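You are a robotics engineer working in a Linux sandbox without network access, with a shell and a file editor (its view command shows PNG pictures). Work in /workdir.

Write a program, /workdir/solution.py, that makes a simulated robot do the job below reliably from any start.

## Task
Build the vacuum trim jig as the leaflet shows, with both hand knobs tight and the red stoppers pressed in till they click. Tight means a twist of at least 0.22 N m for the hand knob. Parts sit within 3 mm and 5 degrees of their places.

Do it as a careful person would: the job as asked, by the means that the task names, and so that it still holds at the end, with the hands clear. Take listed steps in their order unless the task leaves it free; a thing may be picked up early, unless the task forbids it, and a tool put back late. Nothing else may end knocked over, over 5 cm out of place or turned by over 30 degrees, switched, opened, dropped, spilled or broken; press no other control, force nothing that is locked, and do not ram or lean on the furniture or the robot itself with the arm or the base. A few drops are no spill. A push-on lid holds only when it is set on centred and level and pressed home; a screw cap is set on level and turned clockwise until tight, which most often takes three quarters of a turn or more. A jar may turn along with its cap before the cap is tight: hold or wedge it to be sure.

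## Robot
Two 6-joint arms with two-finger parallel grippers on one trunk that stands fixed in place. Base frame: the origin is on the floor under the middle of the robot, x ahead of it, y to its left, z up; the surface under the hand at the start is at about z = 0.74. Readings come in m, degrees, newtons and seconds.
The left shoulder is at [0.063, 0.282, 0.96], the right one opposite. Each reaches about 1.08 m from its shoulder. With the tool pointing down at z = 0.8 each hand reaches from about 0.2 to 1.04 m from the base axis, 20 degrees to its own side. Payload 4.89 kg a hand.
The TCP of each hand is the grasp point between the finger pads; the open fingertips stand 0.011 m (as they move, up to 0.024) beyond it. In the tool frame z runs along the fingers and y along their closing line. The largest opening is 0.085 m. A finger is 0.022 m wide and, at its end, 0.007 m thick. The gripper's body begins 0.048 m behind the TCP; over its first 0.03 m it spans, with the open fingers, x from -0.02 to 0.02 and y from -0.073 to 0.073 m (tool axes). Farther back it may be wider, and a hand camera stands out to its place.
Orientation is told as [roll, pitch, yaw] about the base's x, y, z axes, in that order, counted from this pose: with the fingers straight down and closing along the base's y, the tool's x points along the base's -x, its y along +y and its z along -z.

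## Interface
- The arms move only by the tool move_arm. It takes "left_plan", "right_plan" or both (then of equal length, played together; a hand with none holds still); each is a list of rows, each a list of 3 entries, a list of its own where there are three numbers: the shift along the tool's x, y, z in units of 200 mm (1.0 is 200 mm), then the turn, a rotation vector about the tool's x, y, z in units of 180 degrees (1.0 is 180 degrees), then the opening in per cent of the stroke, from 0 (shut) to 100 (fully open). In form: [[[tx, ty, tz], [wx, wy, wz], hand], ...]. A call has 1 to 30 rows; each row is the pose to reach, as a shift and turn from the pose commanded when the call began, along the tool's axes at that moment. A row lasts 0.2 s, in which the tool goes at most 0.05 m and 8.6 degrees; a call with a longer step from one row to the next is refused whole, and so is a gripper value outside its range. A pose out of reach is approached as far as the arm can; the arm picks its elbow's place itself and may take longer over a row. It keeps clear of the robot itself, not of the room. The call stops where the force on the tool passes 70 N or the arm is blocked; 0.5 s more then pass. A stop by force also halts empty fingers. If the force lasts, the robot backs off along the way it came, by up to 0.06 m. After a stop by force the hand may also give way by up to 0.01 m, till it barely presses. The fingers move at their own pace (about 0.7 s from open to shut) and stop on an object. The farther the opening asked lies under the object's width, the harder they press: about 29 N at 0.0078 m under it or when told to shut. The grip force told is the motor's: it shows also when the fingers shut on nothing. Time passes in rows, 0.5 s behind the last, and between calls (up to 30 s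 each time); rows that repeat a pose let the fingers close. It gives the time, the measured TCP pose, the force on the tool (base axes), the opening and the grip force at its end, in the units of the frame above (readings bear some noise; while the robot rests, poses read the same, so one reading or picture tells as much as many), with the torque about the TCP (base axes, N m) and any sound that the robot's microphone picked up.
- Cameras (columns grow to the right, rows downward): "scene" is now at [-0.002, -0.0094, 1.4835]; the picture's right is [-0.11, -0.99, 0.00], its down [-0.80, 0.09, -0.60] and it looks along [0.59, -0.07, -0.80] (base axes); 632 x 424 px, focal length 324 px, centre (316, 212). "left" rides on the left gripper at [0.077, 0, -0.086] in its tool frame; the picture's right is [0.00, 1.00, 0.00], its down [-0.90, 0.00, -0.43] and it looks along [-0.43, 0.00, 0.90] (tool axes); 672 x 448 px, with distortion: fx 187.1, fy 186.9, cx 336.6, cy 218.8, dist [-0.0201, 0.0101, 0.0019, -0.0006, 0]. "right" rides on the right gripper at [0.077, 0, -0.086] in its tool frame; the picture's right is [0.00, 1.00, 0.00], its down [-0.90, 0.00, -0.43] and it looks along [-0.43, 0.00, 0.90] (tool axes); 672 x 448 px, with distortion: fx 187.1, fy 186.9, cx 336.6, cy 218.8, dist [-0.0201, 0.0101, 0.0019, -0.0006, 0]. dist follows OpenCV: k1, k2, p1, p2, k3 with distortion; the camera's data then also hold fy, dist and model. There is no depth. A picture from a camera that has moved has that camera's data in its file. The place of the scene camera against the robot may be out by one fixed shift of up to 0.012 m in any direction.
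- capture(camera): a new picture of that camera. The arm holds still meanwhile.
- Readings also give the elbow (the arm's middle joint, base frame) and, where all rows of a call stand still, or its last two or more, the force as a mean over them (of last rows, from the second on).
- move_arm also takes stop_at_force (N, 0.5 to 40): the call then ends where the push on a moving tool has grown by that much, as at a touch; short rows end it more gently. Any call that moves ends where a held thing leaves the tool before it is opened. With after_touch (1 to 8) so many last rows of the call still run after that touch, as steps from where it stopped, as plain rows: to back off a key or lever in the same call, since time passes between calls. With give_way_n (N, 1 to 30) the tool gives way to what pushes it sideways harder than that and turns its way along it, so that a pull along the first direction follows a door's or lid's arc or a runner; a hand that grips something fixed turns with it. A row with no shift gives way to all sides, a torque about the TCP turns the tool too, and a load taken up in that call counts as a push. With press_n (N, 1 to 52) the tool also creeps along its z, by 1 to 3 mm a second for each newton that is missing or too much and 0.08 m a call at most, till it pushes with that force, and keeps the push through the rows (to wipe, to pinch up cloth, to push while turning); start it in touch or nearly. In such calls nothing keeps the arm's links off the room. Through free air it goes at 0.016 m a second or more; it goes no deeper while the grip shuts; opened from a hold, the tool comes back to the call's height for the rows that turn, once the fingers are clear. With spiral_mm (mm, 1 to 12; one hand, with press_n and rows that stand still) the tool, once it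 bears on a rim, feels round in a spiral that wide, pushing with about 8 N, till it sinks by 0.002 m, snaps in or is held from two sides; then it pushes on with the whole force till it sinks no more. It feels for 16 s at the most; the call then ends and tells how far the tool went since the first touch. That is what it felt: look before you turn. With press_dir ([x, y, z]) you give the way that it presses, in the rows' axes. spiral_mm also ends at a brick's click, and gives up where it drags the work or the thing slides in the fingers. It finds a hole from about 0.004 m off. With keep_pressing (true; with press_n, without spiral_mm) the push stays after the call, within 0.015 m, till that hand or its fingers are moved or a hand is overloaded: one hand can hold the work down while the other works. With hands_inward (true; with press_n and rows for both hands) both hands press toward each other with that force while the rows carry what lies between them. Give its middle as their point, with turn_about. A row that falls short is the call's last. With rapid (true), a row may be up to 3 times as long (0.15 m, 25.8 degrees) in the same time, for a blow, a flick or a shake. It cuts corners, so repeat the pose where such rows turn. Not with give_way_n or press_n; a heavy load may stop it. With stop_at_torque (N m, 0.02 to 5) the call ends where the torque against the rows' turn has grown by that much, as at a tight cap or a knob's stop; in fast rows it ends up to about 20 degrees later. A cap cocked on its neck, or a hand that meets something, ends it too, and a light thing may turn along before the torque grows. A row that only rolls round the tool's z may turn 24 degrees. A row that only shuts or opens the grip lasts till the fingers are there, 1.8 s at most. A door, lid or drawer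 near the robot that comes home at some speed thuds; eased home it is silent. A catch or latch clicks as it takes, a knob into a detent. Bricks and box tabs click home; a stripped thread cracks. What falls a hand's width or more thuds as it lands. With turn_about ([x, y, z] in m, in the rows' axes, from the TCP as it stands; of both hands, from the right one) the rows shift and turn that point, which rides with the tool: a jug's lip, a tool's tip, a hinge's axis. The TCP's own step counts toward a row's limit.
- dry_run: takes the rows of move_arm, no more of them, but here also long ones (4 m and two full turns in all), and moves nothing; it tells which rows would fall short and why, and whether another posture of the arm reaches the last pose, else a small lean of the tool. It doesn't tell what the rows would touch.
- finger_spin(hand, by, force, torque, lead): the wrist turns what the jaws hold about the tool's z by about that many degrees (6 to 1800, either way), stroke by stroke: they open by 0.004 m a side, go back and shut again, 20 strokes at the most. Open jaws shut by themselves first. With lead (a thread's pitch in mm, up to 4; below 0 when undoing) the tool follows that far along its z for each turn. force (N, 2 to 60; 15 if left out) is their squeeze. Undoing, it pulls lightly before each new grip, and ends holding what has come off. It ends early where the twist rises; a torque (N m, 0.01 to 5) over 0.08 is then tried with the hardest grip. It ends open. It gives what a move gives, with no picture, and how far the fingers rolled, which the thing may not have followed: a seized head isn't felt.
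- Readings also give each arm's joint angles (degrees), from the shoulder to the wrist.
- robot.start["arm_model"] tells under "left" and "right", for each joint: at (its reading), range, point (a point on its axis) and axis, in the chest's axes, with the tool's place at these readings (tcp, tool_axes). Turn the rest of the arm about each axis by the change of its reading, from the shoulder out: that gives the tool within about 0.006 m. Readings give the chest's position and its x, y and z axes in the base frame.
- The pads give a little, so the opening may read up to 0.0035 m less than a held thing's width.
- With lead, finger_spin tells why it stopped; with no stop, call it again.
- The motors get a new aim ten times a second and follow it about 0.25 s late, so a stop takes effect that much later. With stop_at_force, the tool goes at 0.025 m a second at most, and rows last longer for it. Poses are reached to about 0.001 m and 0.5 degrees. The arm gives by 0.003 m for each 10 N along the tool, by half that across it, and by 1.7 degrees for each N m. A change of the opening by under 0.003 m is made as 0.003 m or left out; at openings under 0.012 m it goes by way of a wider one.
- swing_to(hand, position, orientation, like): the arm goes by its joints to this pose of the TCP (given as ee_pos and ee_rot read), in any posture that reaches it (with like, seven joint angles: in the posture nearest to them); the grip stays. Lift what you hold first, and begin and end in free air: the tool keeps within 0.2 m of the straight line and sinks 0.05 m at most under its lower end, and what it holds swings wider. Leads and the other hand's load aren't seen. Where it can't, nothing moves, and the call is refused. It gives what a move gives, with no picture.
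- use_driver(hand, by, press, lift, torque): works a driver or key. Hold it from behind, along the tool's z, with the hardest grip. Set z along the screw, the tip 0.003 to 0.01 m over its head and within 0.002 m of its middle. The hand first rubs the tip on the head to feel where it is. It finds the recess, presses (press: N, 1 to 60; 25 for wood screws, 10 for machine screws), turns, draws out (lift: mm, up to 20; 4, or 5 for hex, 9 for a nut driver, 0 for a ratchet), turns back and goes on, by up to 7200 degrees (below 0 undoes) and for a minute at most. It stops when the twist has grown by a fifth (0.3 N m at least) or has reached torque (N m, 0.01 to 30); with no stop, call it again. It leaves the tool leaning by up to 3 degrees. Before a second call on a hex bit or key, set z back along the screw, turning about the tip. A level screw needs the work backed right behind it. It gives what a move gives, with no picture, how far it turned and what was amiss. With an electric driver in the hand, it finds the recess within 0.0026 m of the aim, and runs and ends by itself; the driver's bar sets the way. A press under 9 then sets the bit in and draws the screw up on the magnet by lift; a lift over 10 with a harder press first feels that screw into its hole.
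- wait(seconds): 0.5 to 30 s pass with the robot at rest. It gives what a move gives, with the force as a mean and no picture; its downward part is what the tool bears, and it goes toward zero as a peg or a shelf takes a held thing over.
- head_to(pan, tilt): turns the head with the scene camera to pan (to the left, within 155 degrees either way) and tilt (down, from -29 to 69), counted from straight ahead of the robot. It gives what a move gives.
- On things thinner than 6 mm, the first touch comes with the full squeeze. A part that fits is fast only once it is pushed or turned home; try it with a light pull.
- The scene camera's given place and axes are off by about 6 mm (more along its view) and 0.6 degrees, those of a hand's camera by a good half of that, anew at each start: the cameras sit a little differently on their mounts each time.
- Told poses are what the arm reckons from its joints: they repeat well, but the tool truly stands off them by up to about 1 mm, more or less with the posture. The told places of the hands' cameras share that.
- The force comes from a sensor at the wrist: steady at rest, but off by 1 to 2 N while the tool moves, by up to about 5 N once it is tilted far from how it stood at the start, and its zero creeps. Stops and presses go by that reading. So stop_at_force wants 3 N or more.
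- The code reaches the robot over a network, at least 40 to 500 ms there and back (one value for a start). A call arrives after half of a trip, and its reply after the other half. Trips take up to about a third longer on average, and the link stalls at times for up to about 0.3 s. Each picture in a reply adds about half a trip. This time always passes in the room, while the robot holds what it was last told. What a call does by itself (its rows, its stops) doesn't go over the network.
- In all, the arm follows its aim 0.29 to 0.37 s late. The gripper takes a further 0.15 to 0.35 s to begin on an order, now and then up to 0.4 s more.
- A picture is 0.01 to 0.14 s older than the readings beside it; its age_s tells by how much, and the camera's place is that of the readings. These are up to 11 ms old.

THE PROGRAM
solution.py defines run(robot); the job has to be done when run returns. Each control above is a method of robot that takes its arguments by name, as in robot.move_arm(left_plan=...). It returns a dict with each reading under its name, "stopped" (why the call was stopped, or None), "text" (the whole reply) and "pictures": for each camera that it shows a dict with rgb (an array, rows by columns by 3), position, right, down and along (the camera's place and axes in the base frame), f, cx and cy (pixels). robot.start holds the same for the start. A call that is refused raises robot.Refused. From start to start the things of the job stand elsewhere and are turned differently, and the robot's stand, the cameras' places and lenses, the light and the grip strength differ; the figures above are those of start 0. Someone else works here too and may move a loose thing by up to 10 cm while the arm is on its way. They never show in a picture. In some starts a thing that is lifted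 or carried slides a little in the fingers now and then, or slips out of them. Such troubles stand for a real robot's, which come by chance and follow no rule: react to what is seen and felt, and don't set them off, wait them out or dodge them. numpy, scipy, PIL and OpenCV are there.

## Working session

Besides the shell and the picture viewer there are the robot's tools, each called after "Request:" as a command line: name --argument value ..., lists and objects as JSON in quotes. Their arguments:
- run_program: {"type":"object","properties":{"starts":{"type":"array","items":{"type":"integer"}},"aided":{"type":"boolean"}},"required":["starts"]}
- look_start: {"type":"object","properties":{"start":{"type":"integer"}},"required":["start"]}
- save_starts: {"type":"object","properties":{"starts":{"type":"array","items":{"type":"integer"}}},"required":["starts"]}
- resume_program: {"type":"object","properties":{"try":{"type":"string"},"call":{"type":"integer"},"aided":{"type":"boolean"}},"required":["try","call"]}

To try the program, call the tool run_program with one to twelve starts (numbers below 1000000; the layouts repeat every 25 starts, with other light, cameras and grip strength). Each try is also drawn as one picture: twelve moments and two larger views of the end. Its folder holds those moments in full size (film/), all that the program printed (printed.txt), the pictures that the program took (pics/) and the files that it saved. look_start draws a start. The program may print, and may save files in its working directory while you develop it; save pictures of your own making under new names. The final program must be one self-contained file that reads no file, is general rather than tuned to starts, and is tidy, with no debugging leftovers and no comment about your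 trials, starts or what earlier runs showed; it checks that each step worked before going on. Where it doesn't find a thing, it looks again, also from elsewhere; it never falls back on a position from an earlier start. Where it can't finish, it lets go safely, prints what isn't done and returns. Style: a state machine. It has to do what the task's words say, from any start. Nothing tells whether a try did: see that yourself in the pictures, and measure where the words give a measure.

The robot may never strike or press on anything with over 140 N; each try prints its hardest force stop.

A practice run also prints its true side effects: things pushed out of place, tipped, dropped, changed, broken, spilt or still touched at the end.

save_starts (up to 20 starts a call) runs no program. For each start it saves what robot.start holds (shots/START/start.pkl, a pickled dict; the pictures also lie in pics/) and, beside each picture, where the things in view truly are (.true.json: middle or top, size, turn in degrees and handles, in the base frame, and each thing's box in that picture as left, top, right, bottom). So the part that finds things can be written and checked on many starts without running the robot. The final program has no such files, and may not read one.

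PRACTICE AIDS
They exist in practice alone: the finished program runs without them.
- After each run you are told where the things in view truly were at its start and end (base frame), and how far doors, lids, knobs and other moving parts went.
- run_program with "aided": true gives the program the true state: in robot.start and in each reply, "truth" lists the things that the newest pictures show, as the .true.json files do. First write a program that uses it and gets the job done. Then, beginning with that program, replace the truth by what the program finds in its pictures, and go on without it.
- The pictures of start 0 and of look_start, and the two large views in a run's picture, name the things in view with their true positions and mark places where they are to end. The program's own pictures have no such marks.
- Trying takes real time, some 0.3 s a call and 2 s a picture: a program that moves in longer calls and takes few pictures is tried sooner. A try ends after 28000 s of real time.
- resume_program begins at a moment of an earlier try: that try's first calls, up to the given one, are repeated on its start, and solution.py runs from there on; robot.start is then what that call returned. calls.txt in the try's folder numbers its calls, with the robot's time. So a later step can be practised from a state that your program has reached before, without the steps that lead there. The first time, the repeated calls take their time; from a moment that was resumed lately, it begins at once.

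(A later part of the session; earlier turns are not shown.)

```bash
cd /workdir; cat src/j_job.py
```

```text
# ---------------------------------------------------------------- the leaflet

class Step:
    """A step of the leaflet: a kind of part and its seats on the base (x, y, z in mm, and yaw).

    The part meets its guides when it is entry mm over its seat, and may be let go up to drop mm over it.
    It meets them at the points that lie span from its middle, and its hosts are the parts that guide it.
    """

    def __init__(self, kind, seats, entry, drop=0, span=(0, 0), hosts=()):
        self.kind, self.entry, self.drop, self.hosts = kind, entry * MM, drop * MM, hosts
        self.seats = [flat_pose(x * MM, y * MM, z * MM, yaw) for x, y, z, yaw in seats]
        self.guides = np.outer((-MM, MM), (*span, 0))


def pair(x, y, z):
    return [(-x, y, z, 0), (x, y, z, 0)]


LEAFLET = [Step('ball', pair(153, -66, 11), 14, 9), Step('bushing', pair(153, 66, 9.5), 15.5, 6),
           Step('long wall', [(0, 52, 17, 180), (0, -52, 17, 0)], 8, 2, (130, 0)),
           Step('hose wall', [(115, 0, 25, 0)], 55, 0, (0, 48), ['long wall']),
           Step('baffle', [(0, 0, 25, 0)], 55, 0, (0, 48), ['long wall']),
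           Step('plain wall', [(-115, 0, 25, 0)], 55, 0, (0, 48), ['long wall']),
           Step('gasket', [(0, 0, 80, 0)], 33, 13, (80, 0)), Step('nest', [(0, 0, 84, 0)], 29, 0, (80, 0)),
           Step('ring', pair(80, 0, 96), 17, 12), Step('knob', pair(80, 0, 106), 7),
           Step('dowel', pair(28, 0, 96), 16, 7, hosts=['nest']), Step('stopper', pair(62, -32, 87), 9, 3, hosts=['nest']),
           Step('crown', [(0, 0, 112, 0)], 18, 0, (28, 0), ['dowel'])]
PITCH, TIGHT = 0.00125, 0.31    # the studs' thread, and the twist in N m that a knob is given


# ---------------------------------------------------------------- what is where

IN_HAND = spread((0.002, 0.0003, 0.002), (0.7, 5, 0.5))
IN_SEAT = spread((0.001, 0.001, 0.0003), (0.2, 0.2, 0.5))
PUT_DOWN = spread((0.005, 0.005, 0.0005), (0.3, 0.3, 4))
SEEN_ANEW = spread((0.005, 0.005, 0.0005), (0.06, 0.06, 2))
IN_SIGHT, FAINT = 0.42, 0.24    # the least share of its edges that a close view shows of a thing, and of a small dull one


class Bench:
    """The jig as far as it is built, and all else that lies on the bench."""

    def __init__(self, base, scene):
        self.base, self.built, self.loose = base, [base], []
        self.open_seats = [(step, seat) for step in LEAFLET for seat in step.seats]
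        self.seats = {}         # for each built part: its pose on the base as the leaflet has it
        self.last = {}          # for each kind: how the part lay that was lost last
        self.hints = []         # spots that want a close look
        self.doubted = []       # lost parts that may yet stand where they were
        self.refuted = []       # parts that were not found again where they had been seen
        self.put_down = None    # a part that has not been looked at since it left the hand
        self.cramped = set()    # parts that no grasp was found for
        self.set_frame(scene)

    def set_frame(self, scene):
        """The bench's frame lies under the base, with its front towards the robot."""
        self.frame = self.base.pose @ flat_pose(0, 0, 0, 180 * (self.base.pose[0, 1] < 0))
        self.fixtures = [find_leaflet(scene, self.frame)]

    def things(self, but=None):
        return [thing for thing in self.built + self.fixtures + self.loose if thing is not but]

    def obstacles(self, but=None):
        """What the hands keep clear of; the backdrop gives way as far as a part lies within it, or needs more room.

        A knob's bar counts as reaching down to the nest, since the hands come from above.
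        """
        depth = max([apply(inverse(self.frame), thing.corners)[:, 1].max() for thing in self.loose if thing is but], default=0)
        depth = np.clip(depth - 0.2, 0, 0.07) + 0.03 * (but in self.cramped)
        bars = [Thing('knob', shifted(thing.pose, -0.014 * UP)) for thing in self.built if thing.kind == 'knob']
        return self.things(but) + bars + self.doubted + [Thing('backdrop', self.frame @ pose((0, depth, 0)))]

    def step_for(self, part):
        return next((step for step, _ in self.open_seats if step.kind == part.kind), None)

    def foreseen(self, part):
        """The parts that are to be built in before a part's turn comes, as they will stand then."""
        earlier = takewhile(lambda entry: entry[0].kind != part.kind, self.open_seats)
        return [Thing(step.kind, self.base.pose @ seat) for step, seat in earlier]

    def region(self, half, front, back):
        return Region(self.frame, (-half, half), (front, back))

    def round_about(self, point, half):
        """The part of the bench's working area that lies round a point."""
        x, y, _ = apply(inverse(self.frame), point)
        return Region(self.frame, np.clip((x - half, x + half), -0.54, 0.54), np.clip((y - half, y + half), -0.285, 0.235))

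    def missing(self):
        wanted = Counter(['rack'] + [step.kind for step, _ in self.open_seats])
        return list((wanted - Counter(thing.kind for thing in self.loose)).elements())

    def lose(self, part, surely=False):
        """Takes a part to lie at an unknown place near the one where it was last."""
        note('LOST', part.kind)  #D
        self.loose.remove(part)
        if not surely:
            self.doubted.append(part)
            self.refuted.append(part)
        self.last[part.kind] = part.pose
        self.hints.append(part.middle)

    def recognise(self, views, region, close):
        """Drops the things that have left a region, and adds the missing ones that lie there."""
        self.regain_jig(views, region)
        for thing in [thing for thing in self.loose if region.holds(thing.middle)]:
            others = self.things(thing)
            if has_gone(views, thing, others):
                self.lose(thing)
            elif thing is self.put_down:
                was = thing.pose  #D
                refine(views, [thing], PUT_DOWN, WIDE, others)
                thing.pose = way_round(views, thing, [thing.kind], {thing.kind: thing.pose}, others)[1].pose
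                note('put down', thing.kind, gap(was, thing.pose), 'edges %.2f' % Rating(views, thing, others).edges)  #D
        self.doubted, self.put_down = [], None
        before = len(self.loose)  #D
        wanted = views, self.missing(), self.things(), region.widened(0.06)
        large = find_fallen(*wanted, self.last) if close else find_large(*wanted)
        if len(self.fixtures) == 1:
            self.fixtures += [Thing('rest', shifted(thing.pose, -0.014 * UP)) for thing in large if thing.kind == 'gasket']
        self.loose += large
        small = [kind for kind in self.missing() if kind in SMALL]
        self.loose += find_small(views, small, self.things(), region, self.refuted)
        for t in self.loose[before:]: note('found', t.kind, apply(inverse(self.frame), t.middle) * 1e3, 'tilt %.0f' % angle_between(t.pose[:3, 2], UP))  #D
        self.hints = self.hints if self.missing() else []
        note('missing', self.missing())  #D
        keep('survey', views, self.things())  #D

    def move_jig(self, T):
        """Takes the base to stand at a new pose, with all that is built on it."""
        change = flat_pose(*T[:2, 3], TABLE, yaw_of(T)) @ inverse(self.base.pose)
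        for thing in self.built:
            thing.pose = change @ thing.pose

    def regain_jig(self, views, region):
        """Finds the jig anew, by its topmost flat part, if the views show that it has been moved."""
        top = [thing for thing in self.built if thing.kind in ('base', 'gasket', 'nest')][-1]
        probe = Thing(top.kind, top.pose)
        if has_gone(views, probe, self.things(top)):
            foot = top.pose[2, 3] - TABLE
            level = foot + {'base': 0.025, 'gasket': 0.004, 'nest': 0.012}[top.kind]
            found = [thing for rating, thing in find_flat(views, [top.kind], pose(foot * UP), level, region.widened(0.15), 2, [])
                     if rating.borne_out and gap(thing.pose, top.pose)[1] < 90]
            probe = found[0] if found else top
            note('JIG MOVED', gap(probe.pose, top.pose))  #D
        self.move_jig(probe.pose @ inverse(top.pose) @ self.base.pose)

    def jig_in(self, view):
        """The length of the jig's edges that a view should show, and the share of them that it does show."""
        ratings = [Rating([view], thing, self.things(thing)) for thing in self.built if thing.kind not in SMALL]
        length = sum(rating.length for rating in ratings)
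        return length, sum(rating.length * rating.edges for rating in ratings) / max(length, 1)

    def sight_jig(self, view):
        """Follows the jig; gives the base's pose as this view shows it, which takes in the arm's own error here."""
        group, before = [Thing(thing.kind, thing.pose) for thing in self.built], self.base.pose
        refine([view], group, SEEN_ANEW, WIDE, self.fixtures + self.loose)
        self.move_jig(group[0].pose)
        length, share = self.jig_in(view)
        D = inverse(before) @ group[0].pose; note('base seen', D[:3, 3] * 1e3, np.degrees(rotvec(D[:3, :3])), 'length %.0f edges %.2f' % (length, share))  #D
        if length > 100 and share < 0.35:
            self.move_jig(before)
            raise Upset('the jig is not where it was')
        return group[0].pose

    def sight_seat(self, view, step, seat):
        """The pose that a part is to take, going by the base and by the parts that guide it."""
        seen = self.sight_jig(view)
        jig = flat_pose(*seen[:3, 3], yaw_of(seen))
        goal = flat_pose(*apply(seen, seat[:3, 3]), yaw_of(seen @ seat))
        planned, actual = [], []
        for host in self.built:
            if host.kind in step.hosts:
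                meant = jig @ self.seats[host]
                found = Thing(host.kind, seen @ inverse(self.base.pose) @ host.pose)
                refine([view], [found], IN_SEAT, NEAR, self.things(host), found.pose[:3, :3])
                guide = np.clip(apply(inverse(meant), goal[:3, 3] + step.entry * UP),
                                host.shape.corners.min(0), host.shape.corners.max(0))
                planned.append(apply(meant, guide)[:2])
                actual.append(apply(found.pose, guide)[:2])
                note('  host', host.kind, (actual[-1] - planned[-1]) @ jig[:2, :2] * 1e3, 'edges %.2f' % Rating([view], found, self.things(host)).edges)  #D
        if planned:
            lines = [complex(*(points[-1] - points[0])) for points in (actual, planned)]
            goal = twisted(goal, np.r_[np.mean(actual, 0) - np.mean(planned, 0), 0, 0, 0,
                                       np.angle(lines[0] * lines[1].conjugate())], goal[:3, 3])
        return goal

    def fallen_into_seat(self, views):
        """A lost part that the views show in a seat that is to be filled next, and that seat; or None."""
        step, things = self.open_seats[0][0], self.things()
        if step.kind in self.missing() and step.kind != 'knob':
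            views = [view.discounting(things) for view in views]
            for seat in [seat for mine, seat in self.open_seats if mine is step]:
                part = fitted(views, step.kind, self.base.pose @ seat, IN_SEAT, NEAR, things)
                rating = Rating(views, part, things)
                if rating.edges > IN_SIGHT and rating.length > 25:
                    return part, seat

    def build_in(self, part, seat, meant):
        self.loose.remove(part)
        self.built.append(part)
        self.seats[part], self.refuted = meant, []
        self.open_seats = [entry for entry in self.open_seats if entry[1] is not seat]


def set_on(kind, T, goal):
    """The pose at a goal that a part at a pose takes with the least turn."""
    if kind in ROUND + ('knob',):
        if kind in TWO_ENDED and T[2, 2] < 0:
            goal = goal @ pose(2 * SHAPES[kind].middle, turn('x', 180))
        return pose(goal[:3, 3], aligning(T[:3, 2], goal[:3, 2]) @ T[:3, :3])
    return min(symmetric(kind, goal), key=lambda S: gap(S, T)[1])


def held_pose(view, part, others):
    """The pose of a part between the pads: as it was, unless the view clearly shows that it has slid or swung.

    One view does not tell how far off a small part is, so that is taken to slide up or down, and hardly sideways.
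    """
    axes, swing = view.tool[:3, :3], min(0.006 / part.shape.radius, 0.2)
    clear, errors, sideways = IN_SIGHT, IN_HAND, (-0.01, -0.005, 0, 0.005, 0.01)
    if part.kind in SMALL:
        down = unit(axes[2, 1] * axes[:, 1] - UP)
        view, axes = view.discounting(others), np.c_[np.cross(axes[:, 1], down), axes[:, 1], down]
        clear, errors, sideways = 0.6, IN_HAND * (0.45, 1, 1, 1, 1, 1), [0]
    shown = Rating([view], part, others).length

    def attempt(slide, reaches):
        x, z, pitch = slide
        trial = Thing(part.kind, twisted(part.pose, np.r_[axes @ (x, 0, z), pitch * axes[:, 1]], apply(view.tool, (0, 0, 0.012))))
        refine([view], [trial], errors, reaches, others, axes)
        (distance, angle), rating = gap(trial.pose, part.pose), Rating([view], trial, others)
        return rating.edges * ramp(rating.length, 0, 0.8 * shown + 1) - 5 * distance - angle / 400, trial.pose

    worth, T = attempt((0, 0, 0), NEAR)
    note('held %.2f' % worth)  #D
    if worth > clear:
        return T
    slides = product(sideways, (-0.004, 0, 0.004, 0.009), np.arange(-3, 4) * swing)
    best, T = max((attempt(slide, (5, 3, 1.8, 1.4)) for slide in slides), key=lambda entry: entry[0])
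    note('SLID? %.2f -> %.2f' % (worth, best), gap(T, part.pose))  #D
    return T if best > max(clear, worth + 0.12) else part.pose
```

```bash
cd /workdir; sed -n 1,300p src/k_job.py
```

```text
# ---------------------------------------------------------------- the job

PATIENCE = 20    # setbacks in a row after which the job is given up
TRIAL_OFFSETS = [np.zeros(2)] * 2 + [reach * np.array([np.cos(a), np.sin(a)]) for reach in (0.0006, 0.0012)
                                     for a in np.radians((0, 180, 90, 270, 45, 225, 135, 315))]
TRIAL_TURNS = (0, 0, 0.17, -0.17, 0)


class Job:
    """The state machine: each state is a method that returns the next one, or None at the end."""

    def __init__(self, robot):
        self.robot, self.arms = robot, [Arm(robot, hand) for hand in HANDS]
        self.scene = self.bench = self.arm = self.failure = None
        self.step = self.part = self.transfer = self.seat = self.drop = self.goal = self.shelf = None
        self.grip = self.stroke_start = self.idle_torque = None
        self.views, self.unclicked, self.within_reach, self.snags = [], [], set(), Counter()
        self.setbacks = self.doubts = self.knocks = self.scans = self.trials = self.strokes = 0

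    def run(self, state):
        while state:
            for arm in self.arms:
                arm.headroom = self.headroom(state)
            checkpoint(self, state)  #D
            try:
                state = state()
            except (Upset, self.robot.Refused) as upset:
                note('UPSET', upset)  #D
                state = self.recover if self.setback(str(upset)) < 2 * PATIENCE else None
        if self.failure:
            undone = self.bench.open_seats if self.bench else [(step, None) for step in LEAFLET]
            print(f'Not done ({self.failure}):', ', '.join(step.kind for step, _ in undone))

    def setback(self, why, weight=1):
        self.setbacks += weight
        note('SETBACK', self.setbacks, why)  #D
        if self.setbacks > PATIENCE:
            self.failure = self.failure or why
        return self.setbacks

    # ---- moving and looking

    def headroom(self, state):
        """How high the hands keep over known things: a part that is lost, or that they ran into, may lie on top."""
        missing = set(self.bench.missing()) if self.scans and state in (self.search, self.survey) else set()
        return max(0.085 * bool(missing - set(SMALL)), 0.04 * bool(missing), 0.03 * min(self.knocks, 4))

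    def obstacles(self, but=None):
        return self.bench.obstacles(but) if self.bench else []

    def take_over(self, arm):
        """Makes an arm the working one; the other goes out of its way."""
        if self.arm not in (None, arm):
            self.go(self.arm.home)
        self.arm = arm

    def go(self, goal):
        self.arm.travel(goal, self.obstacles(self.arm.load))

    def look_at(self, point, height, slant, arms=None, **wishes):
        """A new view of a point by a hand camera, in a list that is empty if there is no place for one."""
        if self.arm and self.arm.headroom:
            self.arm.open_wide(self.obstacles())
        ways = [(*arm.viewpoint(point, height, slant, self.obstacles(), **wishes), arm) for arm in arms or self.arms]
        _, tool, arm = min(ways, key=lambda way: way[0] + 1.2 * (way[2] is not self.arm))
        if tool is None:
            return []
        self.take_over(arm)
        self.go(tool)
        return [arm.look()]

    def look_round(self, point, count, height):
        views = []
        for _ in range(count):
            views += self.look_at(point, point[2] + height, 20, earlier=views)
        return views

    def scan(self, arm):
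        """Views of all of the bench that is nearest to an arm, from other places at each scan."""
        views, aside = [], 0.065 * (self.scans % 2)
        for k, x in enumerate(np.arange(-0.39 - aside, 0.46, 0.13)):
            for y in (-0.2, -0.04, 0.13)[::(-1) ** k]:
                point = apply(self.bench.frame, (x, y - aside / 2, 0))
                if arm is min(self.arms, key=lambda arm: np.linalg.norm((point - arm.kinematics.shoulder)[:2])):
                    views += self.look_at(point, TABLE + 0.15, 6, [arm])
        return views

    # ---- states: getting to know the bench

    def find_base(self):
        for arm in self.arms:
            self.take_over(arm)
        self.go(self.arm.home)
        self.arm = None
        zone = Region(pose(TABLE * UP), (0.25, 1.15), (-0.85, 0.85))
        for head in (None, (0, 50), (25, 45), (-25, 45)):
            if head:
                self.robot.head_to(pan=head[0], tilt=head[1])
            self.scene = View(self.robot.capture(camera='scene')['pictures']['scene'], Camera())
            self.scene.camera.balance([self.scene], zone.points(0.02).reshape(-1, 3))
            guesses = find_flat([self.scene], ['base'], np.eye(4), 0.025, zone, 3, [])
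            if guesses and guesses[0][0].borne_out:
                self.bench = Bench(guesses[0][1], self.scene)
                return self.calibrate_cameras
        self.failure = 'the base was not found'
        return self.finish

    def calibrate_cameras(self):
        """Finds the base exactly, and by it the places of the hands' cameras; each then scans its side."""
        bench, base = self.bench, self.bench.base
        self.arms = [arm for arm in self.arms if np.linalg.norm((base.middle - arm.kinematics.shoulder)[:2]) < 0.97]
        self.views, rough = [], base.pose
        for arm in self.arms:
            self.take_over(arm)
            views = []
            for x, spin in ((0, 0), (0.1, 120), (0, 60), (0, -60), (-0.1, -120)):
                views += self.look_at(apply(bench.frame, (x, -0.03, 0)), TABLE + 0.16, 6, [arm], spins=[spin])
            arm.camera.balance(views, bench.region(0.45, -0.26, 0.2).points(0.02).reshape(-1, 3))
            guesses = find_flat(views[:1], ['base'], np.eye(4), 0.025, bench.region(0.28, -0.2, 0.2), 2, [])
            if not guesses:
                raise Upset('a hand camera does not show the base')
            calibrate(views, [guesses[0][1]], (20, 15, 11, 8, 6, 4, 3, 2, 1.4, 1.4))
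            turns = [Thing('base', guesses[0][1].pose @ flat_pose(0, 0, 0, yaw)) for yaw in (0, 180)]
            base.pose = max(turns, key=lambda thing: Rating(views, thing).evidence).pose
            note('mount', (inverse(CAMERA_MOUNT) @ arm.camera.mount)[:3, 3] * 1e3, 'base', base.pose[:3, 3] * 1e3, yaw_of(base.pose), Rating(views, base).edges)  #D
            if Rating(views, base).edges < IN_SIGHT:
                arm.camera = Camera()
                raise Upset('a hand camera could not be calibrated')
            if arm is self.arms[0]:
                alike = min((thing.pose for thing in turns), key=lambda T: gap(T, rough)[1])
                self.scene.tool = alike @ inverse(rough) @ self.scene.tool
                bench.set_frame(self.scene)
            self.views += views + self.scan(arm)
        return self.survey

    def survey(self):
        """Finds the parts in a scan of the bench; where some are missing, notes the spots that want a closer look."""
        views = self.views or [view for arm in self.arms for view in self.scan(arm)]
        self.views, self.scans = [], self.scans + 1
        bench, region = self.bench, self.bench.round_about(self.bench.base.middle, 1)
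        bench.recognise(views, region, close=False)
        if bench.missing():
            fresh = [view.discounting(bench.things()) for view in views]
            bench.hints = [T[:3, 3] for kind, T in bench.last.items() if kind in bench.missing()]
            bench.hints += loose_spots(fresh, bench.things(), region, len(bench.missing()) + 3 * self.scans)
        return self.choose

    def search(self):
        """Looks closely round a spot where something may have changed."""
        spot = self.bench.hints.pop(0)
        spot = np.r_[spot[:2], top_of(self.bench.built, spot[None])[0] + 0.015]
        note('search', apply(inverse(self.bench.frame), spot) * 1e3)  #D
        views = self.look_round(spot, 3, 0.08)
        if views and (found := self.bench.fallen_into_seat(views)):
            self.part, self.seat = found
            note('IN ITS SEAT', self.part.kind)  #D
            self.bench.loose.append(self.part)
            self.bench.doubted = []
            return self.verify
        if views:
            self.bench.recognise(views, self.bench.round_about(spot, 0.14), close=True)
        return self.choose

    # ---- states: taking a part

    def choose(self):
        if self.failure or not self.bench.open_seats:
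            return self.finish
        if self.bench.hints:
            return self.search
        if self.unclicked:
            return self.press
        kind = self.bench.open_seats[0][0].kind
        if kind in ('ring', 'knob') and self.setbacks < 9 and self.needed_shift() is not None:
            return self.draw_near
        mine = [thing for thing in self.bench.loose if self.shut_in(thing)] or [t for t in self.bench.loose if t.kind == kind]
        if not mine:
            self.setback(f'no {kind} was found', 3)
            return self.survey
        self.part = min(mine, key=lambda thing: self.snags[thing] + gap(thing.pose, self.bench.base.pose)[0])
        self.step = self.bench.step_for(self.part)
        return self.inspect if self.part.kind in SMALL else self.plan

    def shut_in(self, part):
        """Whether the jig will have grown to keep the hands from a part when its turn comes: it is then moved early."""
        bench = self.bench
        if part in self.within_reach or not bench.step_for(part) or not bench.foreseen(part):
            return False
        fixed = [thing for thing in self.obstacles(part) if thing not in bench.loose]
        costs = (Stop(face_grasps(part.kind), symmetric(part.kind, part.pose), 0, self.arms, fixed + more).cost.min()
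                 for more in (bench.foreseen(part), []))
        if self.snags[part] < 2 and (then := next(costs)) > 5 and then > next(costs) + 4:
            return True
        self.within_reach.add(part)
        return False

    def inspect(self):
        """Close looks at a small part, for what it is and just how it lies."""
        bench, part, others = self.bench, self.part, self.bench.things(self.part)
        upright = part.pose[2, 2] > 0.999
        views = [view.discounting(others) for view in self.look_round(part.middle, 2 if upright else 3, 0.06)]
        if not views:
            return self.plan
        guesses = [settled(views, Thing(part.kind, part.pose.copy()), others)]
        if not upright or guesses[0].rating.edges < 0.6:
            guesses += identify(views, part.middle, sorted({step.kind for step, _ in bench.open_seats} & set(SMALL)), others)
        best = max(guesses, key=lambda guess: guess.worth * (1 if guess.thing.kind == part.kind else 0.7))
        note('inspect', part.kind, 'moved %.1f %.1f' % (np.linalg.norm(part.middle - best.thing.middle) * 1e3, angle_between(part.pose[:3, 2], best.thing.pose[:3, 2])), 'tilt %.0f' % angle_between(best.thing.pose[:3, 2], UP), ' '.join('%s %.0f/%.2f' % (g.thing.kind, g.worth, g.rating.edges) for g in guesses))  #D
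        keep('inspect', views, others + [best.thing])  #D
        if best.worth > 12 and best.thing.kind == part.kind:
            part.pose = best.thing.pose
            return self.plan
        self.setback(f'the {part.kind} is not where it was')
        for thing in [part] + [t for t in bench.loose if t.kind == best.thing.kind != part.kind and best.worth > 12]:
            self.bench.lose(thing)
        return self.choose

    def plan(self):
        """Picks the arm, the grasp and the seat; or a place to put the part down, where one grasp won't do."""
        bench, part, step, obstacles = self.bench, self.part, self.step, self.obstacles(self.part)
        screwed = part.kind == 'knob'
        drops = np.arange({'gasket': 0.004, 'long wall': 0.002}.get(part.kind, 0), step.drop + 1e-4, 0.003)
        ends = [(seat, drop, T) for mine, seat in bench.open_seats if mine is step for drop in drops
                for T in symmetric(part.kind, shifted(bench.base.pose @ seat, drop * UP), screwed) if T[2, 2] > 0]
        source = Stop(face_grasps(part.kind), symmetric(part.kind, part.pose), 0, self.arms, obstacles)
        early, obstacles = bench.foreseen(part), obstacles + bench.foreseen(part)
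        target = Stop(face_grasps(part.kind), np.array([end[2] for end in ends]), [150 * end[1] for end in ends],
                      self.arms, obstacles, screwed)
        self.transfer = Transfer(source, target)
        self.seat, self.drop, _ = ends[self.transfer.choice]
        cost, region = np.inf if early else self.transfer.cost, bench.region(0.42, -0.225, 0.2)
        if cost > 7 and np.isfinite(source.cost.min() + target.cost.min()):
            leg, whole = relay_transfer(part.kind, source, target, self.arms, obstacles, region, max(self.setbacks - 2, 0))
            if whole < cost:
                self.transfer, self.seat, cost = leg, None, whole
        if cost > 14 and part.kind in SMALL and np.isfinite(target.cost.min()) and source.cost.min() > 4:
            leg = pinch_transfer(part, self.arms, self.obstacles(part), region)
            if leg and leg.cost + 10 < cost:
                self.transfer, self.seat, cost = leg, None, leg.cost
        way = self.transfer
        note('plan', part.kind, way.arm.hand, 'cost %.1f' % cost, 'tilts %.0f %.0f' % tuple(angle_between((T @ way.grasp)[:3, 2], -UP) for T in (way.start, way.end)), 'w', way.grasps.width, 'seat', 'ASIDE %.0f' % angle_between(way.end[:3, 2], UP) if self.seat is None else self.seat[:3, 3] * 1e3, 'drop', self.drop)  #D
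        if np.isfinite(cost):
            part.pose = way.start
            return self.fetch
        if not early and np.isinf(target.cost.min()):
            self.setback(f'the hand finds no way to the seat of the {part.kind}', 4)
            bench.hints.append(apply(bench.base.pose, ends[0][0][:3, 3]))
            return self.choose
        self.snags[part] += 1
        if part in bench.cramped:
            return self.drag
        bench.cramped.add(part)
        return self.choose

    def drag(self):
        """Draws a part that the fingers can't get round into the open, with the shut fingertips on its top."""
        bench, part = self.bench, self.part
        self.setback(f'the hand finds no way to take the {part.kind}', 2)
        movable = [thing for thing in bench.loose if thing.kind != 'rack']
        way = drag_transfer(part, self.arms, self.obstacles(part), movable, bench.region(0.45, -0.225, 0.2))
        if way and np.isfinite(way.cost):
            arm, shift = way.arm, (way.end - way.start)[:3, 3]
            note('DRAG', part.kind, arm.hand, shift * 1e3, 'cost %.1f' % way.cost)  #D
            self.take_over(arm)
            arm.opening = 0
            self.go(shifted(way.start @ way.grasp, 0.012 * UP))
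            if arm.lower(0.03, (0.002, 1), 4):
                rows = paced([arm.aim, shifted(arm.aim, shift)], (0.01, 1))
                arm.play(rows, press_n=7, press_dir=(-arm.aim[2, :3]).tolist())
                part.pose = way.end
            arm.move(shifted(arm.aim, 0.045 * UP))
        bench.lose(part)
        return self.choose

    def widest_opening(self, tool, width):
        """The widest opening round a part that keeps the fingers clear of its neighbours."""
        for space in np.arange(WIDEST_GAP, LEAST_GAP, -0.001):
            if hand_room(self.arm, *hand_hull(width, width + 2 * space), tool[None], self.obstacles(self.part))[0] > 0.002:
                return width + 2 * space
        return width + 2 * LEAST_GAP

    def hover(self, way):
        """Brings the open hand over the part; gives the view from there."""
        self.take_over(way.arm)
        self.arm.opening = self.widest_opening(self.part.pose @ way.grasp, way.grasps.width)
        self.go(backed_off(self.part.pose @ way.grasp, 0.045))
        return self.arm.look()

    def take_hold(self, way):
        """Lowers the hand round the part and shuts it; tells whether the fingers have the part between them."""
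        arm, tool = self.arm, self.part.pose @ way.grasp
        if not arm.feel([backed_off(tool, 0.03), tool], SLOW, 6):
            arm.play([0])
            note('gripped %.1f for %.1f' % (arm.width * 1e3, way.grasps.width * 1e3), arm.reading[arm.hand + '_grip_force'])  #D
            if max(way.grasps.width - way.grasps.leeway, 0.004) < arm.width < way.grasps.width + 0.0025:
                return True
        arm.shunned.append(tool)
        return False
```

```bash
cd /workdir; sed -n 300,600p src/k_job.py; cat src/y_dev.py
```

```text
        return False

    def fetch(self):
        part, way, arm, others = self.part, self.transfer, self.transfer.arm, self.bench.things(self.part)
        view = self.hover(way).discounting(others)
        before = part.pose  #D
        refine([view], [part], NUDGED, NEAR, others)
        rating = Rating([view], part, others)
        note('fetch', part.kind, 'moved %.1f %.1f' % (gap(before, part.pose)[0] * 1e3, gap(before, part.pose)[1]), 'edges %.2f colour %.2f len %.0f' % (rating.edges, rating.colour, rating.length))  #D
        keep('fetch', [view], self.bench.things())  #D
        if rating.length > 10 and rating.edges < (FAINT if part.kind in SMALL else IN_SIGHT) - 0.05 * self.doubts:
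            self.doubts += 1
            self.setback(f'the {part.kind} is not where it was')
            self.bench.lose(part)
            return self.choose
        if self.take_hold(way):
            miss = (inverse(arm.tool) @ part.pose @ way.grasp)[:3, 3] * (1, 0, 1)
            arm.load, arm.hold, self.grip = part, pose(miss) @ inverse(way.grasp), arm.width
            self.shelf = way.end if self.seat is None else None
            return self.set_aside if self.seat is None else self.carry
        self.snags[part] += 1
        self.setback(f'the fingers did not get hold of the {part.kind}')
        self.let_go()
        self.bench.hints.append(part.middle)
        return self.choose

    def check_hold(self, view):
        """Measures how the part sits between the fingers."""
        arm, part, others = self.arm, self.part, self.bench.things(self.part)
        if arm.width < self.grip - 0.004:
            raise Upset(f'the {part.kind} has left the fingers')
        part.pose = held_pose(view, part, others)
        note('hold', (inverse(view.tool) @ part.pose - arm.hold)[:3, 3] * 1e3, np.degrees(rotvec((inverse(view.tool) @ part.pose)[:3, :3] @ arm.hold[:3, :3].T)))  #D
        arm.hold = inverse(view.tool) @ part.pose
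        keep('hold', [view], self.bench.things())  #D

    def let_go(self):
        arm = self.arm
        opening = self.widest_opening(arm.tool, round(arm.width + 0.001, 3))
        arm.load = None
        arm.play([opening, *paced([arm.aim, backed_off(arm.aim, 0.045)], GENTLE)], rapid=True)

    def set_aside(self):
        """Puts the part down on the bench: where the plan says, or else wherever the present hold allows."""
        arm, part, obstacles = self.arm, self.part, self.obstacles(self.part)
        self.setback(f'the {part.kind} had to be put down too often')
        if self.shelf is None:
            self.shelf = way_down(arm, self.transfer.grasps, self.transfer.start, obstacles, self.bench.region(0.42, -0.225, 0.2))
        self.go(shifted(self.shelf, 0.025 * UP) @ inverse(arm.hold))
        self.check_hold(arm.look())
        tool = self.shelf @ inverse(arm.hold)
        if not arm.kinematics.reaches(tool) or hand_room(arm, *hand_hull(arm.width, arm.width), tool[None], obstacles)[0] < -0.001:
            tool = shifted(arm.aim, -0.025 * UP)
        arm.feel([shifted(tool, 0.012 * UP), shifted(tool, -0.001 * UP)], (0.003, 3), 4)
        note('aside', part.kind, 'foot %.1f' % ((part.corners[:, 2].min() - TABLE) * 1e3), arm.force)  #D
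        self.let_go()
        part.pose = shifted(part.pose, (top_of(obstacles, part.middle[None])[0] - part.corners[:, 2].min()) * UP)
        self.shelf = None
        if part.kind not in SMALL:
            self.bench.hints.append(part.middle)
            self.bench.put_down = part
        return self.choose

    # ---- states: fitting a part

    def tool_for(self, goal, height):
        """The tool's pose that holds the part at a height over a goal."""
        return shifted(set_on(self.part.kind, self.part.pose, goal), height * UP) @ inverse(self.arm.hold)

    def height_over(self, goal):
        """How far the highest point of the part's foot stands over its seat."""
        corners = self.part.corners
        foot = corners[(corners - self.part.middle) @ self.part.pose[:3, 2] * np.sign(self.part.pose[2, 2])
                       < -self.part.shape.middle[2] + 0.001]
        return foot[:, 2].max() - goal[2, 3]

    def carry(self):
        self.go(shifted(self.transfer.end, (self.step.entry - self.drop + 0.012) * UP) @ inverse(self.arm.hold))
        return self.aim

    def aim(self):
        """Brings the part right over its seat; after tries that failed, a little to one side after another."""
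        arm, part, step, bench = self.arm, self.part, self.step, self.bench
        view = arm.look()
        self.check_hold(view)
        if bench.jig_in(view)[0] < 60:
            arm.move(shifted(arm.aim, bench.frame[:3, :3] @ (0, -0.08, 0.01)))
            view = arm.look()
        self.goal = bench.sight_seat(view, step, self.seat)
        offset = TRIAL_OFFSETS[self.trials % len(TRIAL_OFFSETS)] * (2 if part.kind == 'knob' else 1)
        tool = self.tool_for(self.goal @ flat_pose(*offset, 0, TRIAL_TURNS[self.trials % len(TRIAL_TURNS)]), step.entry + 0.002)
        low = self.tool_for(self.goal, min(self.drop + 0.004, step.entry - 0.003))
        if not arm.kinematics.reaches(low) or hand_room(arm, *hand_hull(arm.width, arm.width), low[None], self.obstacles(part))[0] < -0.001:
            note('BAD HOLD')  #D
            return self.set_aside
        if gap(arm.aim, tool)[0] > 0.02 or gap(arm.aim, tool)[1] > 4:
            arm.move(shifted(tool, 0.012 * UP))
        if part.kind in SMALL and not self.trials and arm.feel([tool], (0.003, 2), 4):
            note('HANGS LOW %.1f' % ((arm.tool[2, 3] - tool[2, 3]) * 1e3))  #D
            arm.hold = inverse(arm.tool) @ shifted(part.pose, (step.entry - self.height_over(self.goal)) * UP)
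            part.pose = arm.tool @ arm.hold
            return self.withdraw
        arm.settle(tool, step.guides + (part.pose[2, 2] < 0) * 2 * part.shape.middle)
        return self.thread if part.kind == 'knob' else self.insert

    def insert(self):
        """Feels the part into its guides, and on to its seat. One that catches on a rim swings in the fingers."""
        arm, part, step, goal = self.arm, self.part, self.step, self.goal
        rep = lambda tag: note(tag, 'part off', (inverse(goal) @ part.pose)[:3, 3] * 1e3, np.degrees(rotvec((inverse(goal) @ part.pose)[:3, :3])), 'F', arm.force, 'T', arm.torque)  #D
        rep('over')  #D
        arm.lower(self.height_over(goal) - max(step.entry - 0.004, self.drop), CREEP, 4)
        rep('entered')  #D
        if step.entry > 0.02 and self.height_over(goal) < step.entry - 0.001:
            self.check_hold(arm.look())
            note('entry height %.1f' % (self.height_over(goal) * 1e3))  #D
        if self.height_over(goal) < step.entry - 0.001:
            arm.lower(self.height_over(goal) - self.drop, (0.003, 1), 8)
            rep('home')  #D
            self.check_hold(arm.look())
            note('height %.1f' % (self.height_over(goal) * 1e3))  #D
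            if self.height_over(goal) < step.entry - (0.0035 if part.kind in SMALL and self.trials < 8 else 0.002):
                return self.release
        return self.withdraw

    def withdraw(self):
        note('RETRY', self.part.kind)  #D
        way = self.goal[2, 3] + self.step.entry + 0.008 - self.part.corners[:, 2].min()
        self.arm.move(shifted(self.arm.aim, way * UP), SLOW)
        self.trials += 1
        if self.trials > 2 * len(TRIAL_OFFSETS):
            self.failure = f'the {self.part.kind} does not go in'
        return self.set_aside if self.failure or self.trials % 7 == 0 else self.aim

    def needed_shift(self):
        """How the jig has to be moved for a hand to stand upright over each free stud, or None."""
        bench = self.bench
        tools = [pose(apply(bench.base.pose, seat[:3, 3] + 0.055 * UP), FINGERS_DOWN)
                 for step, seat in bench.open_seats if step.kind == 'knob']
        return shift_into_reach(bench.base, bench.frame[:3, 3], np.array(tools), self.arms, bench.fixtures + bench.loose)

    def draw_near(self):
        """Slides the jig a little way along the bench by its nest, watching how far it has come."""
        bench, base = self.bench, self.bench.base
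        self.setback('a stud is out of reach', 3)
        self.part, goal = next(t for t in bench.built if t.kind == 'nest'), base.pose[:3, 3] + self.needed_shift()
        stop = Stop(face_grasps('nest'), self.part.pose[None], 0, self.arms, self.obstacles(self.part))
        way = Transfer(stop, stop)
        note('shift', (goal - base.pose[:3, 3]) * 1e3, way.arm.hand, 'cost %.1f' % way.cost)  #D
        if np.isfinite(way.cost):
            bench.sight_jig(self.hover(way))
            arm = self.arm
            for _ in range(3 * self.take_hold(way)):
                before = arm.tool
                arm.feel([shifted(arm.aim, goal - base.pose[:3, 3])], (0.003, 1), 30)
                bench.move_jig(arm.tool @ inverse(before) @ base.pose)
                bench.sight_jig(arm.look())
                note('  left', (goal - base.pose[:3, 3]) * 1e3, arm.force)  #D
                if np.linalg.norm(goal - base.pose[:3, 3]) < 0.0015:
                    break
            self.let_go()
            bench.sight_jig(arm.look())
        return self.choose

    def stroke(self, degrees, pace, **options):
        """Turns the hand about the stud, clockwise, and follows the thread down."""
        shares = np.linspace(0, 1, int(np.ceil(abs(degrees) / pace)) + 1)[1:]
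        return self.arm.play([shifted(turned_about(self.arm.aim, self.goal[:3, 3], -share * degrees),
                                      -share * degrees / 360 * PITCH * UP) for share in shares], **options)

    def thread(self):
        """Sets the knob on its stud and gives it half a turn; a light pull tells whether the thread has taken."""
        arm = self.arm
        free, self.idle_torque = arm.force[2], arm.torque[2]
        arm.lower(0.007, CREEP, 4)
        note('touch', (inverse(self.goal) @ self.part.pose)[:3, 3] * 1e3)  #D
        grip = shifted(self.goal, (self.step.entry - 0.0007) * UP) @ self.transfer.grasp
        self.stroke_start, self.strokes = shifted(arm.aim, (grip[2, 3] - arm.aim[2, 3]) * UP), 1
        self.stroke(180, 8, press_n=4, press_dir=(-arm.aim[2, :3]).tolist())
        down = arm.aim
        arm.move(shifted(down, 0.005 * UP), CREEP)
        note('pull %.1f' % (arm.force[2] - free))  #D
        if arm.force[2] - free < -3:
            arm.play([shifted(down, 0.001 * UP)])
            return self.tighten
        arm.move(shifted(arm.aim, 0.006 * UP))
        self.stroke(-180, 15, rapid=True)
        self.trials += 1
        return self.withdraw

    def tighten(self):
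        """A half turn from a new grip; once the twist rises, small steps till the knob is tight."""
        arm, part = self.arm, self.part
        start = shifted(self.stroke_start, -min(self.strokes * PITCH / 2, 0.006) * UP)

        def turned():
            return (yaw_of(start) - yaw_of(arm.aim) + 45) % 360 - 45

        arm.load = None
        back = [turned_about(arm.aim, self.goal[:3, 3], share * turned()) for share in np.arange(1, 10) / 10]
        arm.play([KNOB_SWING, *back, start, start, 0], rapid=True)
        if abs(arm.width - self.transfer.grasps.width) > 0.004:
            raise Upset('the knob has left its stud')
        self.strokes += 1
        twists = [0]
        if self.stroke(180 - turned(), 15, stop_at_torque=0.16, rapid=True):
            while turned() < 174 and max(twists) < TIGHT and len(twists) < 30:
                self.stroke(6, 6)
                twists.append(arm.torque[2] - self.idle_torque)
                if len(twists) > 4 and max(twists[:-3]) > max(0.26, max(twists[-3:]) - 0.005):
                    twists.append(TIGHT)
        note('stroke', self.strokes, 'turned %.0f' % turned(), np.array(twists), 'twist %.2f' % (arm.torque[2] - self.idle_torque), arm.force, 'w %.1f' % (arm.width * 1e3))  #D
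        part.pose = set_on('knob', arm.tool @ arm.hold, self.goal)
        if max(twists) >= TIGHT:
            return self.release
        if self.strokes > 18:
            raise Upset('the knob does not get tight')
        return self.tighten

    def release(self):
        self.let_go()
        return self.verify

    def verify(self):
        """Checks that the part sits in its seat; if not, it counts as loose again. A knob has shown it by its twist."""
        bench, part, others = self.bench, self.part, self.bench.things(self.part)
        small, views = part.kind in SMALL, []
        for second in (False, True):
            for view in self.look_round(part.middle, 1, 0.07) if second else [self.arm.look()]:
                seen = bench.sight_jig(view)
                views.append(view.discounting(others) if small else view)
                meant = set_on(part.kind, part.pose, seen @ self.seat)
                level = fitted(views[-1:], part.kind, meant, IN_SEAT, NEAR, others)
                fits = [fitted(views[-1:], part.kind, meant, spread(0.002, 1.5), reaches, others)
                        for reaches in ([NEAR] if small else [NEAR, WIDE])]
                rating, free = max(((Rating(views[-1:], fit, others), fit) for fit in fits), key=lambda fit: fit[0].edges)
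                note('SEATED', part.kind, (free.pose - meant)[:3, 3] @ seen[:3, :3] * 1e3, np.degrees(rotvec(free.pose[:3, :3] @ meant[:3, :3].T)), 'level', (level.pose - meant)[:3, 3] @ seen[:3, :3] * 1e3, 'edges %.2f colour %.2f' % (rating.edges, rating.colour))  #D
                keep('seated', [view], others + [free])  #D
                least, leeway = (FAINT, (0.0027, 4)) if small else (0.5, (0.003, 4))
                if rating.edges > least and max(np.divide(gap(free.pose, meant), leeway)) < 1 or part.kind == 'knob':
                    part.pose = bench.base.pose @ inverse(seen) @ (level.pose if rating.edges > IN_SIGHT else meant)
                    bench.build_in(part, self.seat, inverse(seen) @ meant)
                    self.setbacks = self.doubts = self.knocks = self.trials = 0
                    self.unclicked += [part] * (part.kind == 'stopper')
                    return self.choose
        self.setback(f'the {part.kind} does not sit in its seat')
        refine(views, [part], FREE, WIDE, others)
        if Rating(views, part, others).edges < IN_SIGHT:
            self.bench.lose(part)
        return self.choose

    def press(self):
        """Pushes a stopper home with the shut fingertips till it is heard to click."""
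        arm, stopper = self.arm, self.unclicked[0]
        tool = press_pose(arm, stopper, self.obstacles(stopper))
        arm.opening = 0
        self.go(shifted(tool, 0.035 * UP))
        if arm.feel([shifted(tool, 0.004 * UP)], SLOW, 8):
            arm.shunned.append(tool)
        else:
            arm.feel([shifted(tool, -0.016 * UP)], (0.002, 1), min(32 + 4 * self.setbacks, 40))
        note('press height %.1f' % ((arm.tool[2, 3] - tool[2, 3]) * 1e3), arm.force, 'tilt %.0f' % angle_between(tool[:3, 2], -UP))  #D
        if any(sound in arm.reading['text'].partition('heard')[2] for sound in ('snap', 'click')):
            self.unclicked.remove(stopper)
            self.setbacks = 0
        else:
            self.setback('a stopper does not click', 4)
        arm.move(shifted(tool, 0.035 * UP))
        return self.choose

    # ---- states: troubles, and the end

    def recover(self):
        """After a knock, a slip or a surprise: the hand draws back, and that place is looked at anew."""
        arm = self.arm
        if arm is None:
            return self.finish if self.failure else self.find_base
        if arm.load and arm.width < self.grip - 0.004:
            self.bench.lose(arm.load, surely=True)
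            arm.load = None
        elif self.scans:
            self.bench.hints.append(arm.tool[:3, 3])
            self.knocks += bool(arm.reading['stopped'])
        if not arm.load:
            arm.opening = min(arm.width + 0.006, STROKE)
        arm.move(backed_off(arm.aim, 0.04), SLOW)
        self.shelf = None
        return self.set_aside if arm.load else self.choose if self.scans or self.failure else self.find_base

    def finish(self):
        if self.arm:
            self.go(self.arm.home)


# ---------------------------------------------------------------- development harness
import builtins, pickle, time, glob, os, traceback, resource
np.set_printoptions(precision=2, suppress=True, linewidth=200)
_log = open('log.txt', 'w'); _t0 = time.time(); builtins.print('   0.0 began', time.ctime(), file=_log); _P = [None]
def note(*a):
    builtins.print('%6.1f' % (_P[0].clock if _P[0] else 0), *a, file=_log, flush=True)
_KNOWN = ('clock', 'left_', 'right_', 'chest', 'head pan', 'truth')
def extra(r):
    return ' / '.join(l for l in r['text'].split('\n') if l.strip() and not l.startswith(_KNOWN) and 'joints allow' not in l and l != r['stopped'])[:400]
class Proxy:
    def __init__(s, robot):
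        s.r = robot; s.start = robot.start; s.Refused = robot.Refused; s.calls = 0; s.clock = robot.start['clock']; s.truth = robot.start.get('truth'); s.pics = 0
    def __getattr__(s, name):
        f = getattr(s.r, name)
        def call(**k):
            s.calls += 1; r = f(**k); s.clock = r.get('clock', s.clock); s.truth = r.get('truth') or s.truth
            return r
        return call
class _Pickler(pickle.Pickler):
    def persistent_id(s, o):
        if isinstance(o, type) and globals().get(o.__name__) is o and o.__module__ == Thing.__module__: return ('class', o.__name__)
        if isinstance(o, Shape): return ('shape', [k for k in SHAPES if SHAPES[k] is o][0])
        if isinstance(o, Proxy): return ('robot', 0)
        if isinstance(o, np.ndarray) and o.dtype == np.float32 and o.shape[:2] == (448, 672): return ('none', 0)
class _Unpickler(pickle.Unpickler):
    def persistent_load(s, p):
        return globals()[p[1]] if p[0] == 'class' else SHAPES[p[1]] if p[0] == 'shape' else _P[0] if p[0] == 'robot' else None
def dump(o, f):
    with open(f, 'wb') as h: _Pickler(h).dump(o)
def undump(f):
    import gc
    o = _Unpickler(open(f, 'rb')).load()
    for v in gc.get_objects():
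        if isinstance(v, View) and v.__dict__.get('smooth', 0) is None: del v.__dict__['smooth']
    return o
def checkpoint(job, state):
    p = _P[0]; note('== %s call %d real %.0f cpu %.0f mem %.0f' % (state.__name__, p.calls, time.time() - _t0, time.process_time(), resource.getrusage(0).ru_maxrss / 1e3), getattr(job.part, 'kind', ''))
    if p.clock > 2900 and not job.failure: job.failure = 'dev cutoff'
    if state.__name__ in SAVE_AT: dump((job, state.__name__, p.calls), 'state_%04d_%.1f.pkl' % (p.calls, p.clock))
def keep(tag, views, things):
    p = _P[0]; dump((views, things), 'see_%04d_%s.pkl' % (p.calls, tag))
SAVE_AT = ('choose', 'carry', 'recover')
def run(robot):
    p = _P[0] = Proxy(robot)
    try:
        if p.clock > 0:
            start = os.getcwd().split('_start')[-1]
            note('resume', os.getcwd(), p.clock); f = min(sorted(glob.glob('/workdir/runs/*_start%s/state_*.pkl' % start))[::-1], key=lambda f: abs(float(f[:-4].split('_')[-1]) - p.clock))
            job, name, p.calls = undump(f); note('resumed', f)
            if abs(float(f[:-4].split('_')[-1]) - p.clock) > 1:
                for a in job.arms: a.reading = p.start; a.aim = a.tool
            if 'patch' in globals(): name = patch(job) or name
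            job.run(getattr(job, name))
        else:
            job = Job(p)
            job.run(job.find_base)
    except Exception:
        note(traceback.format_exc()); print(traceback.format_exc()[-700:])
```

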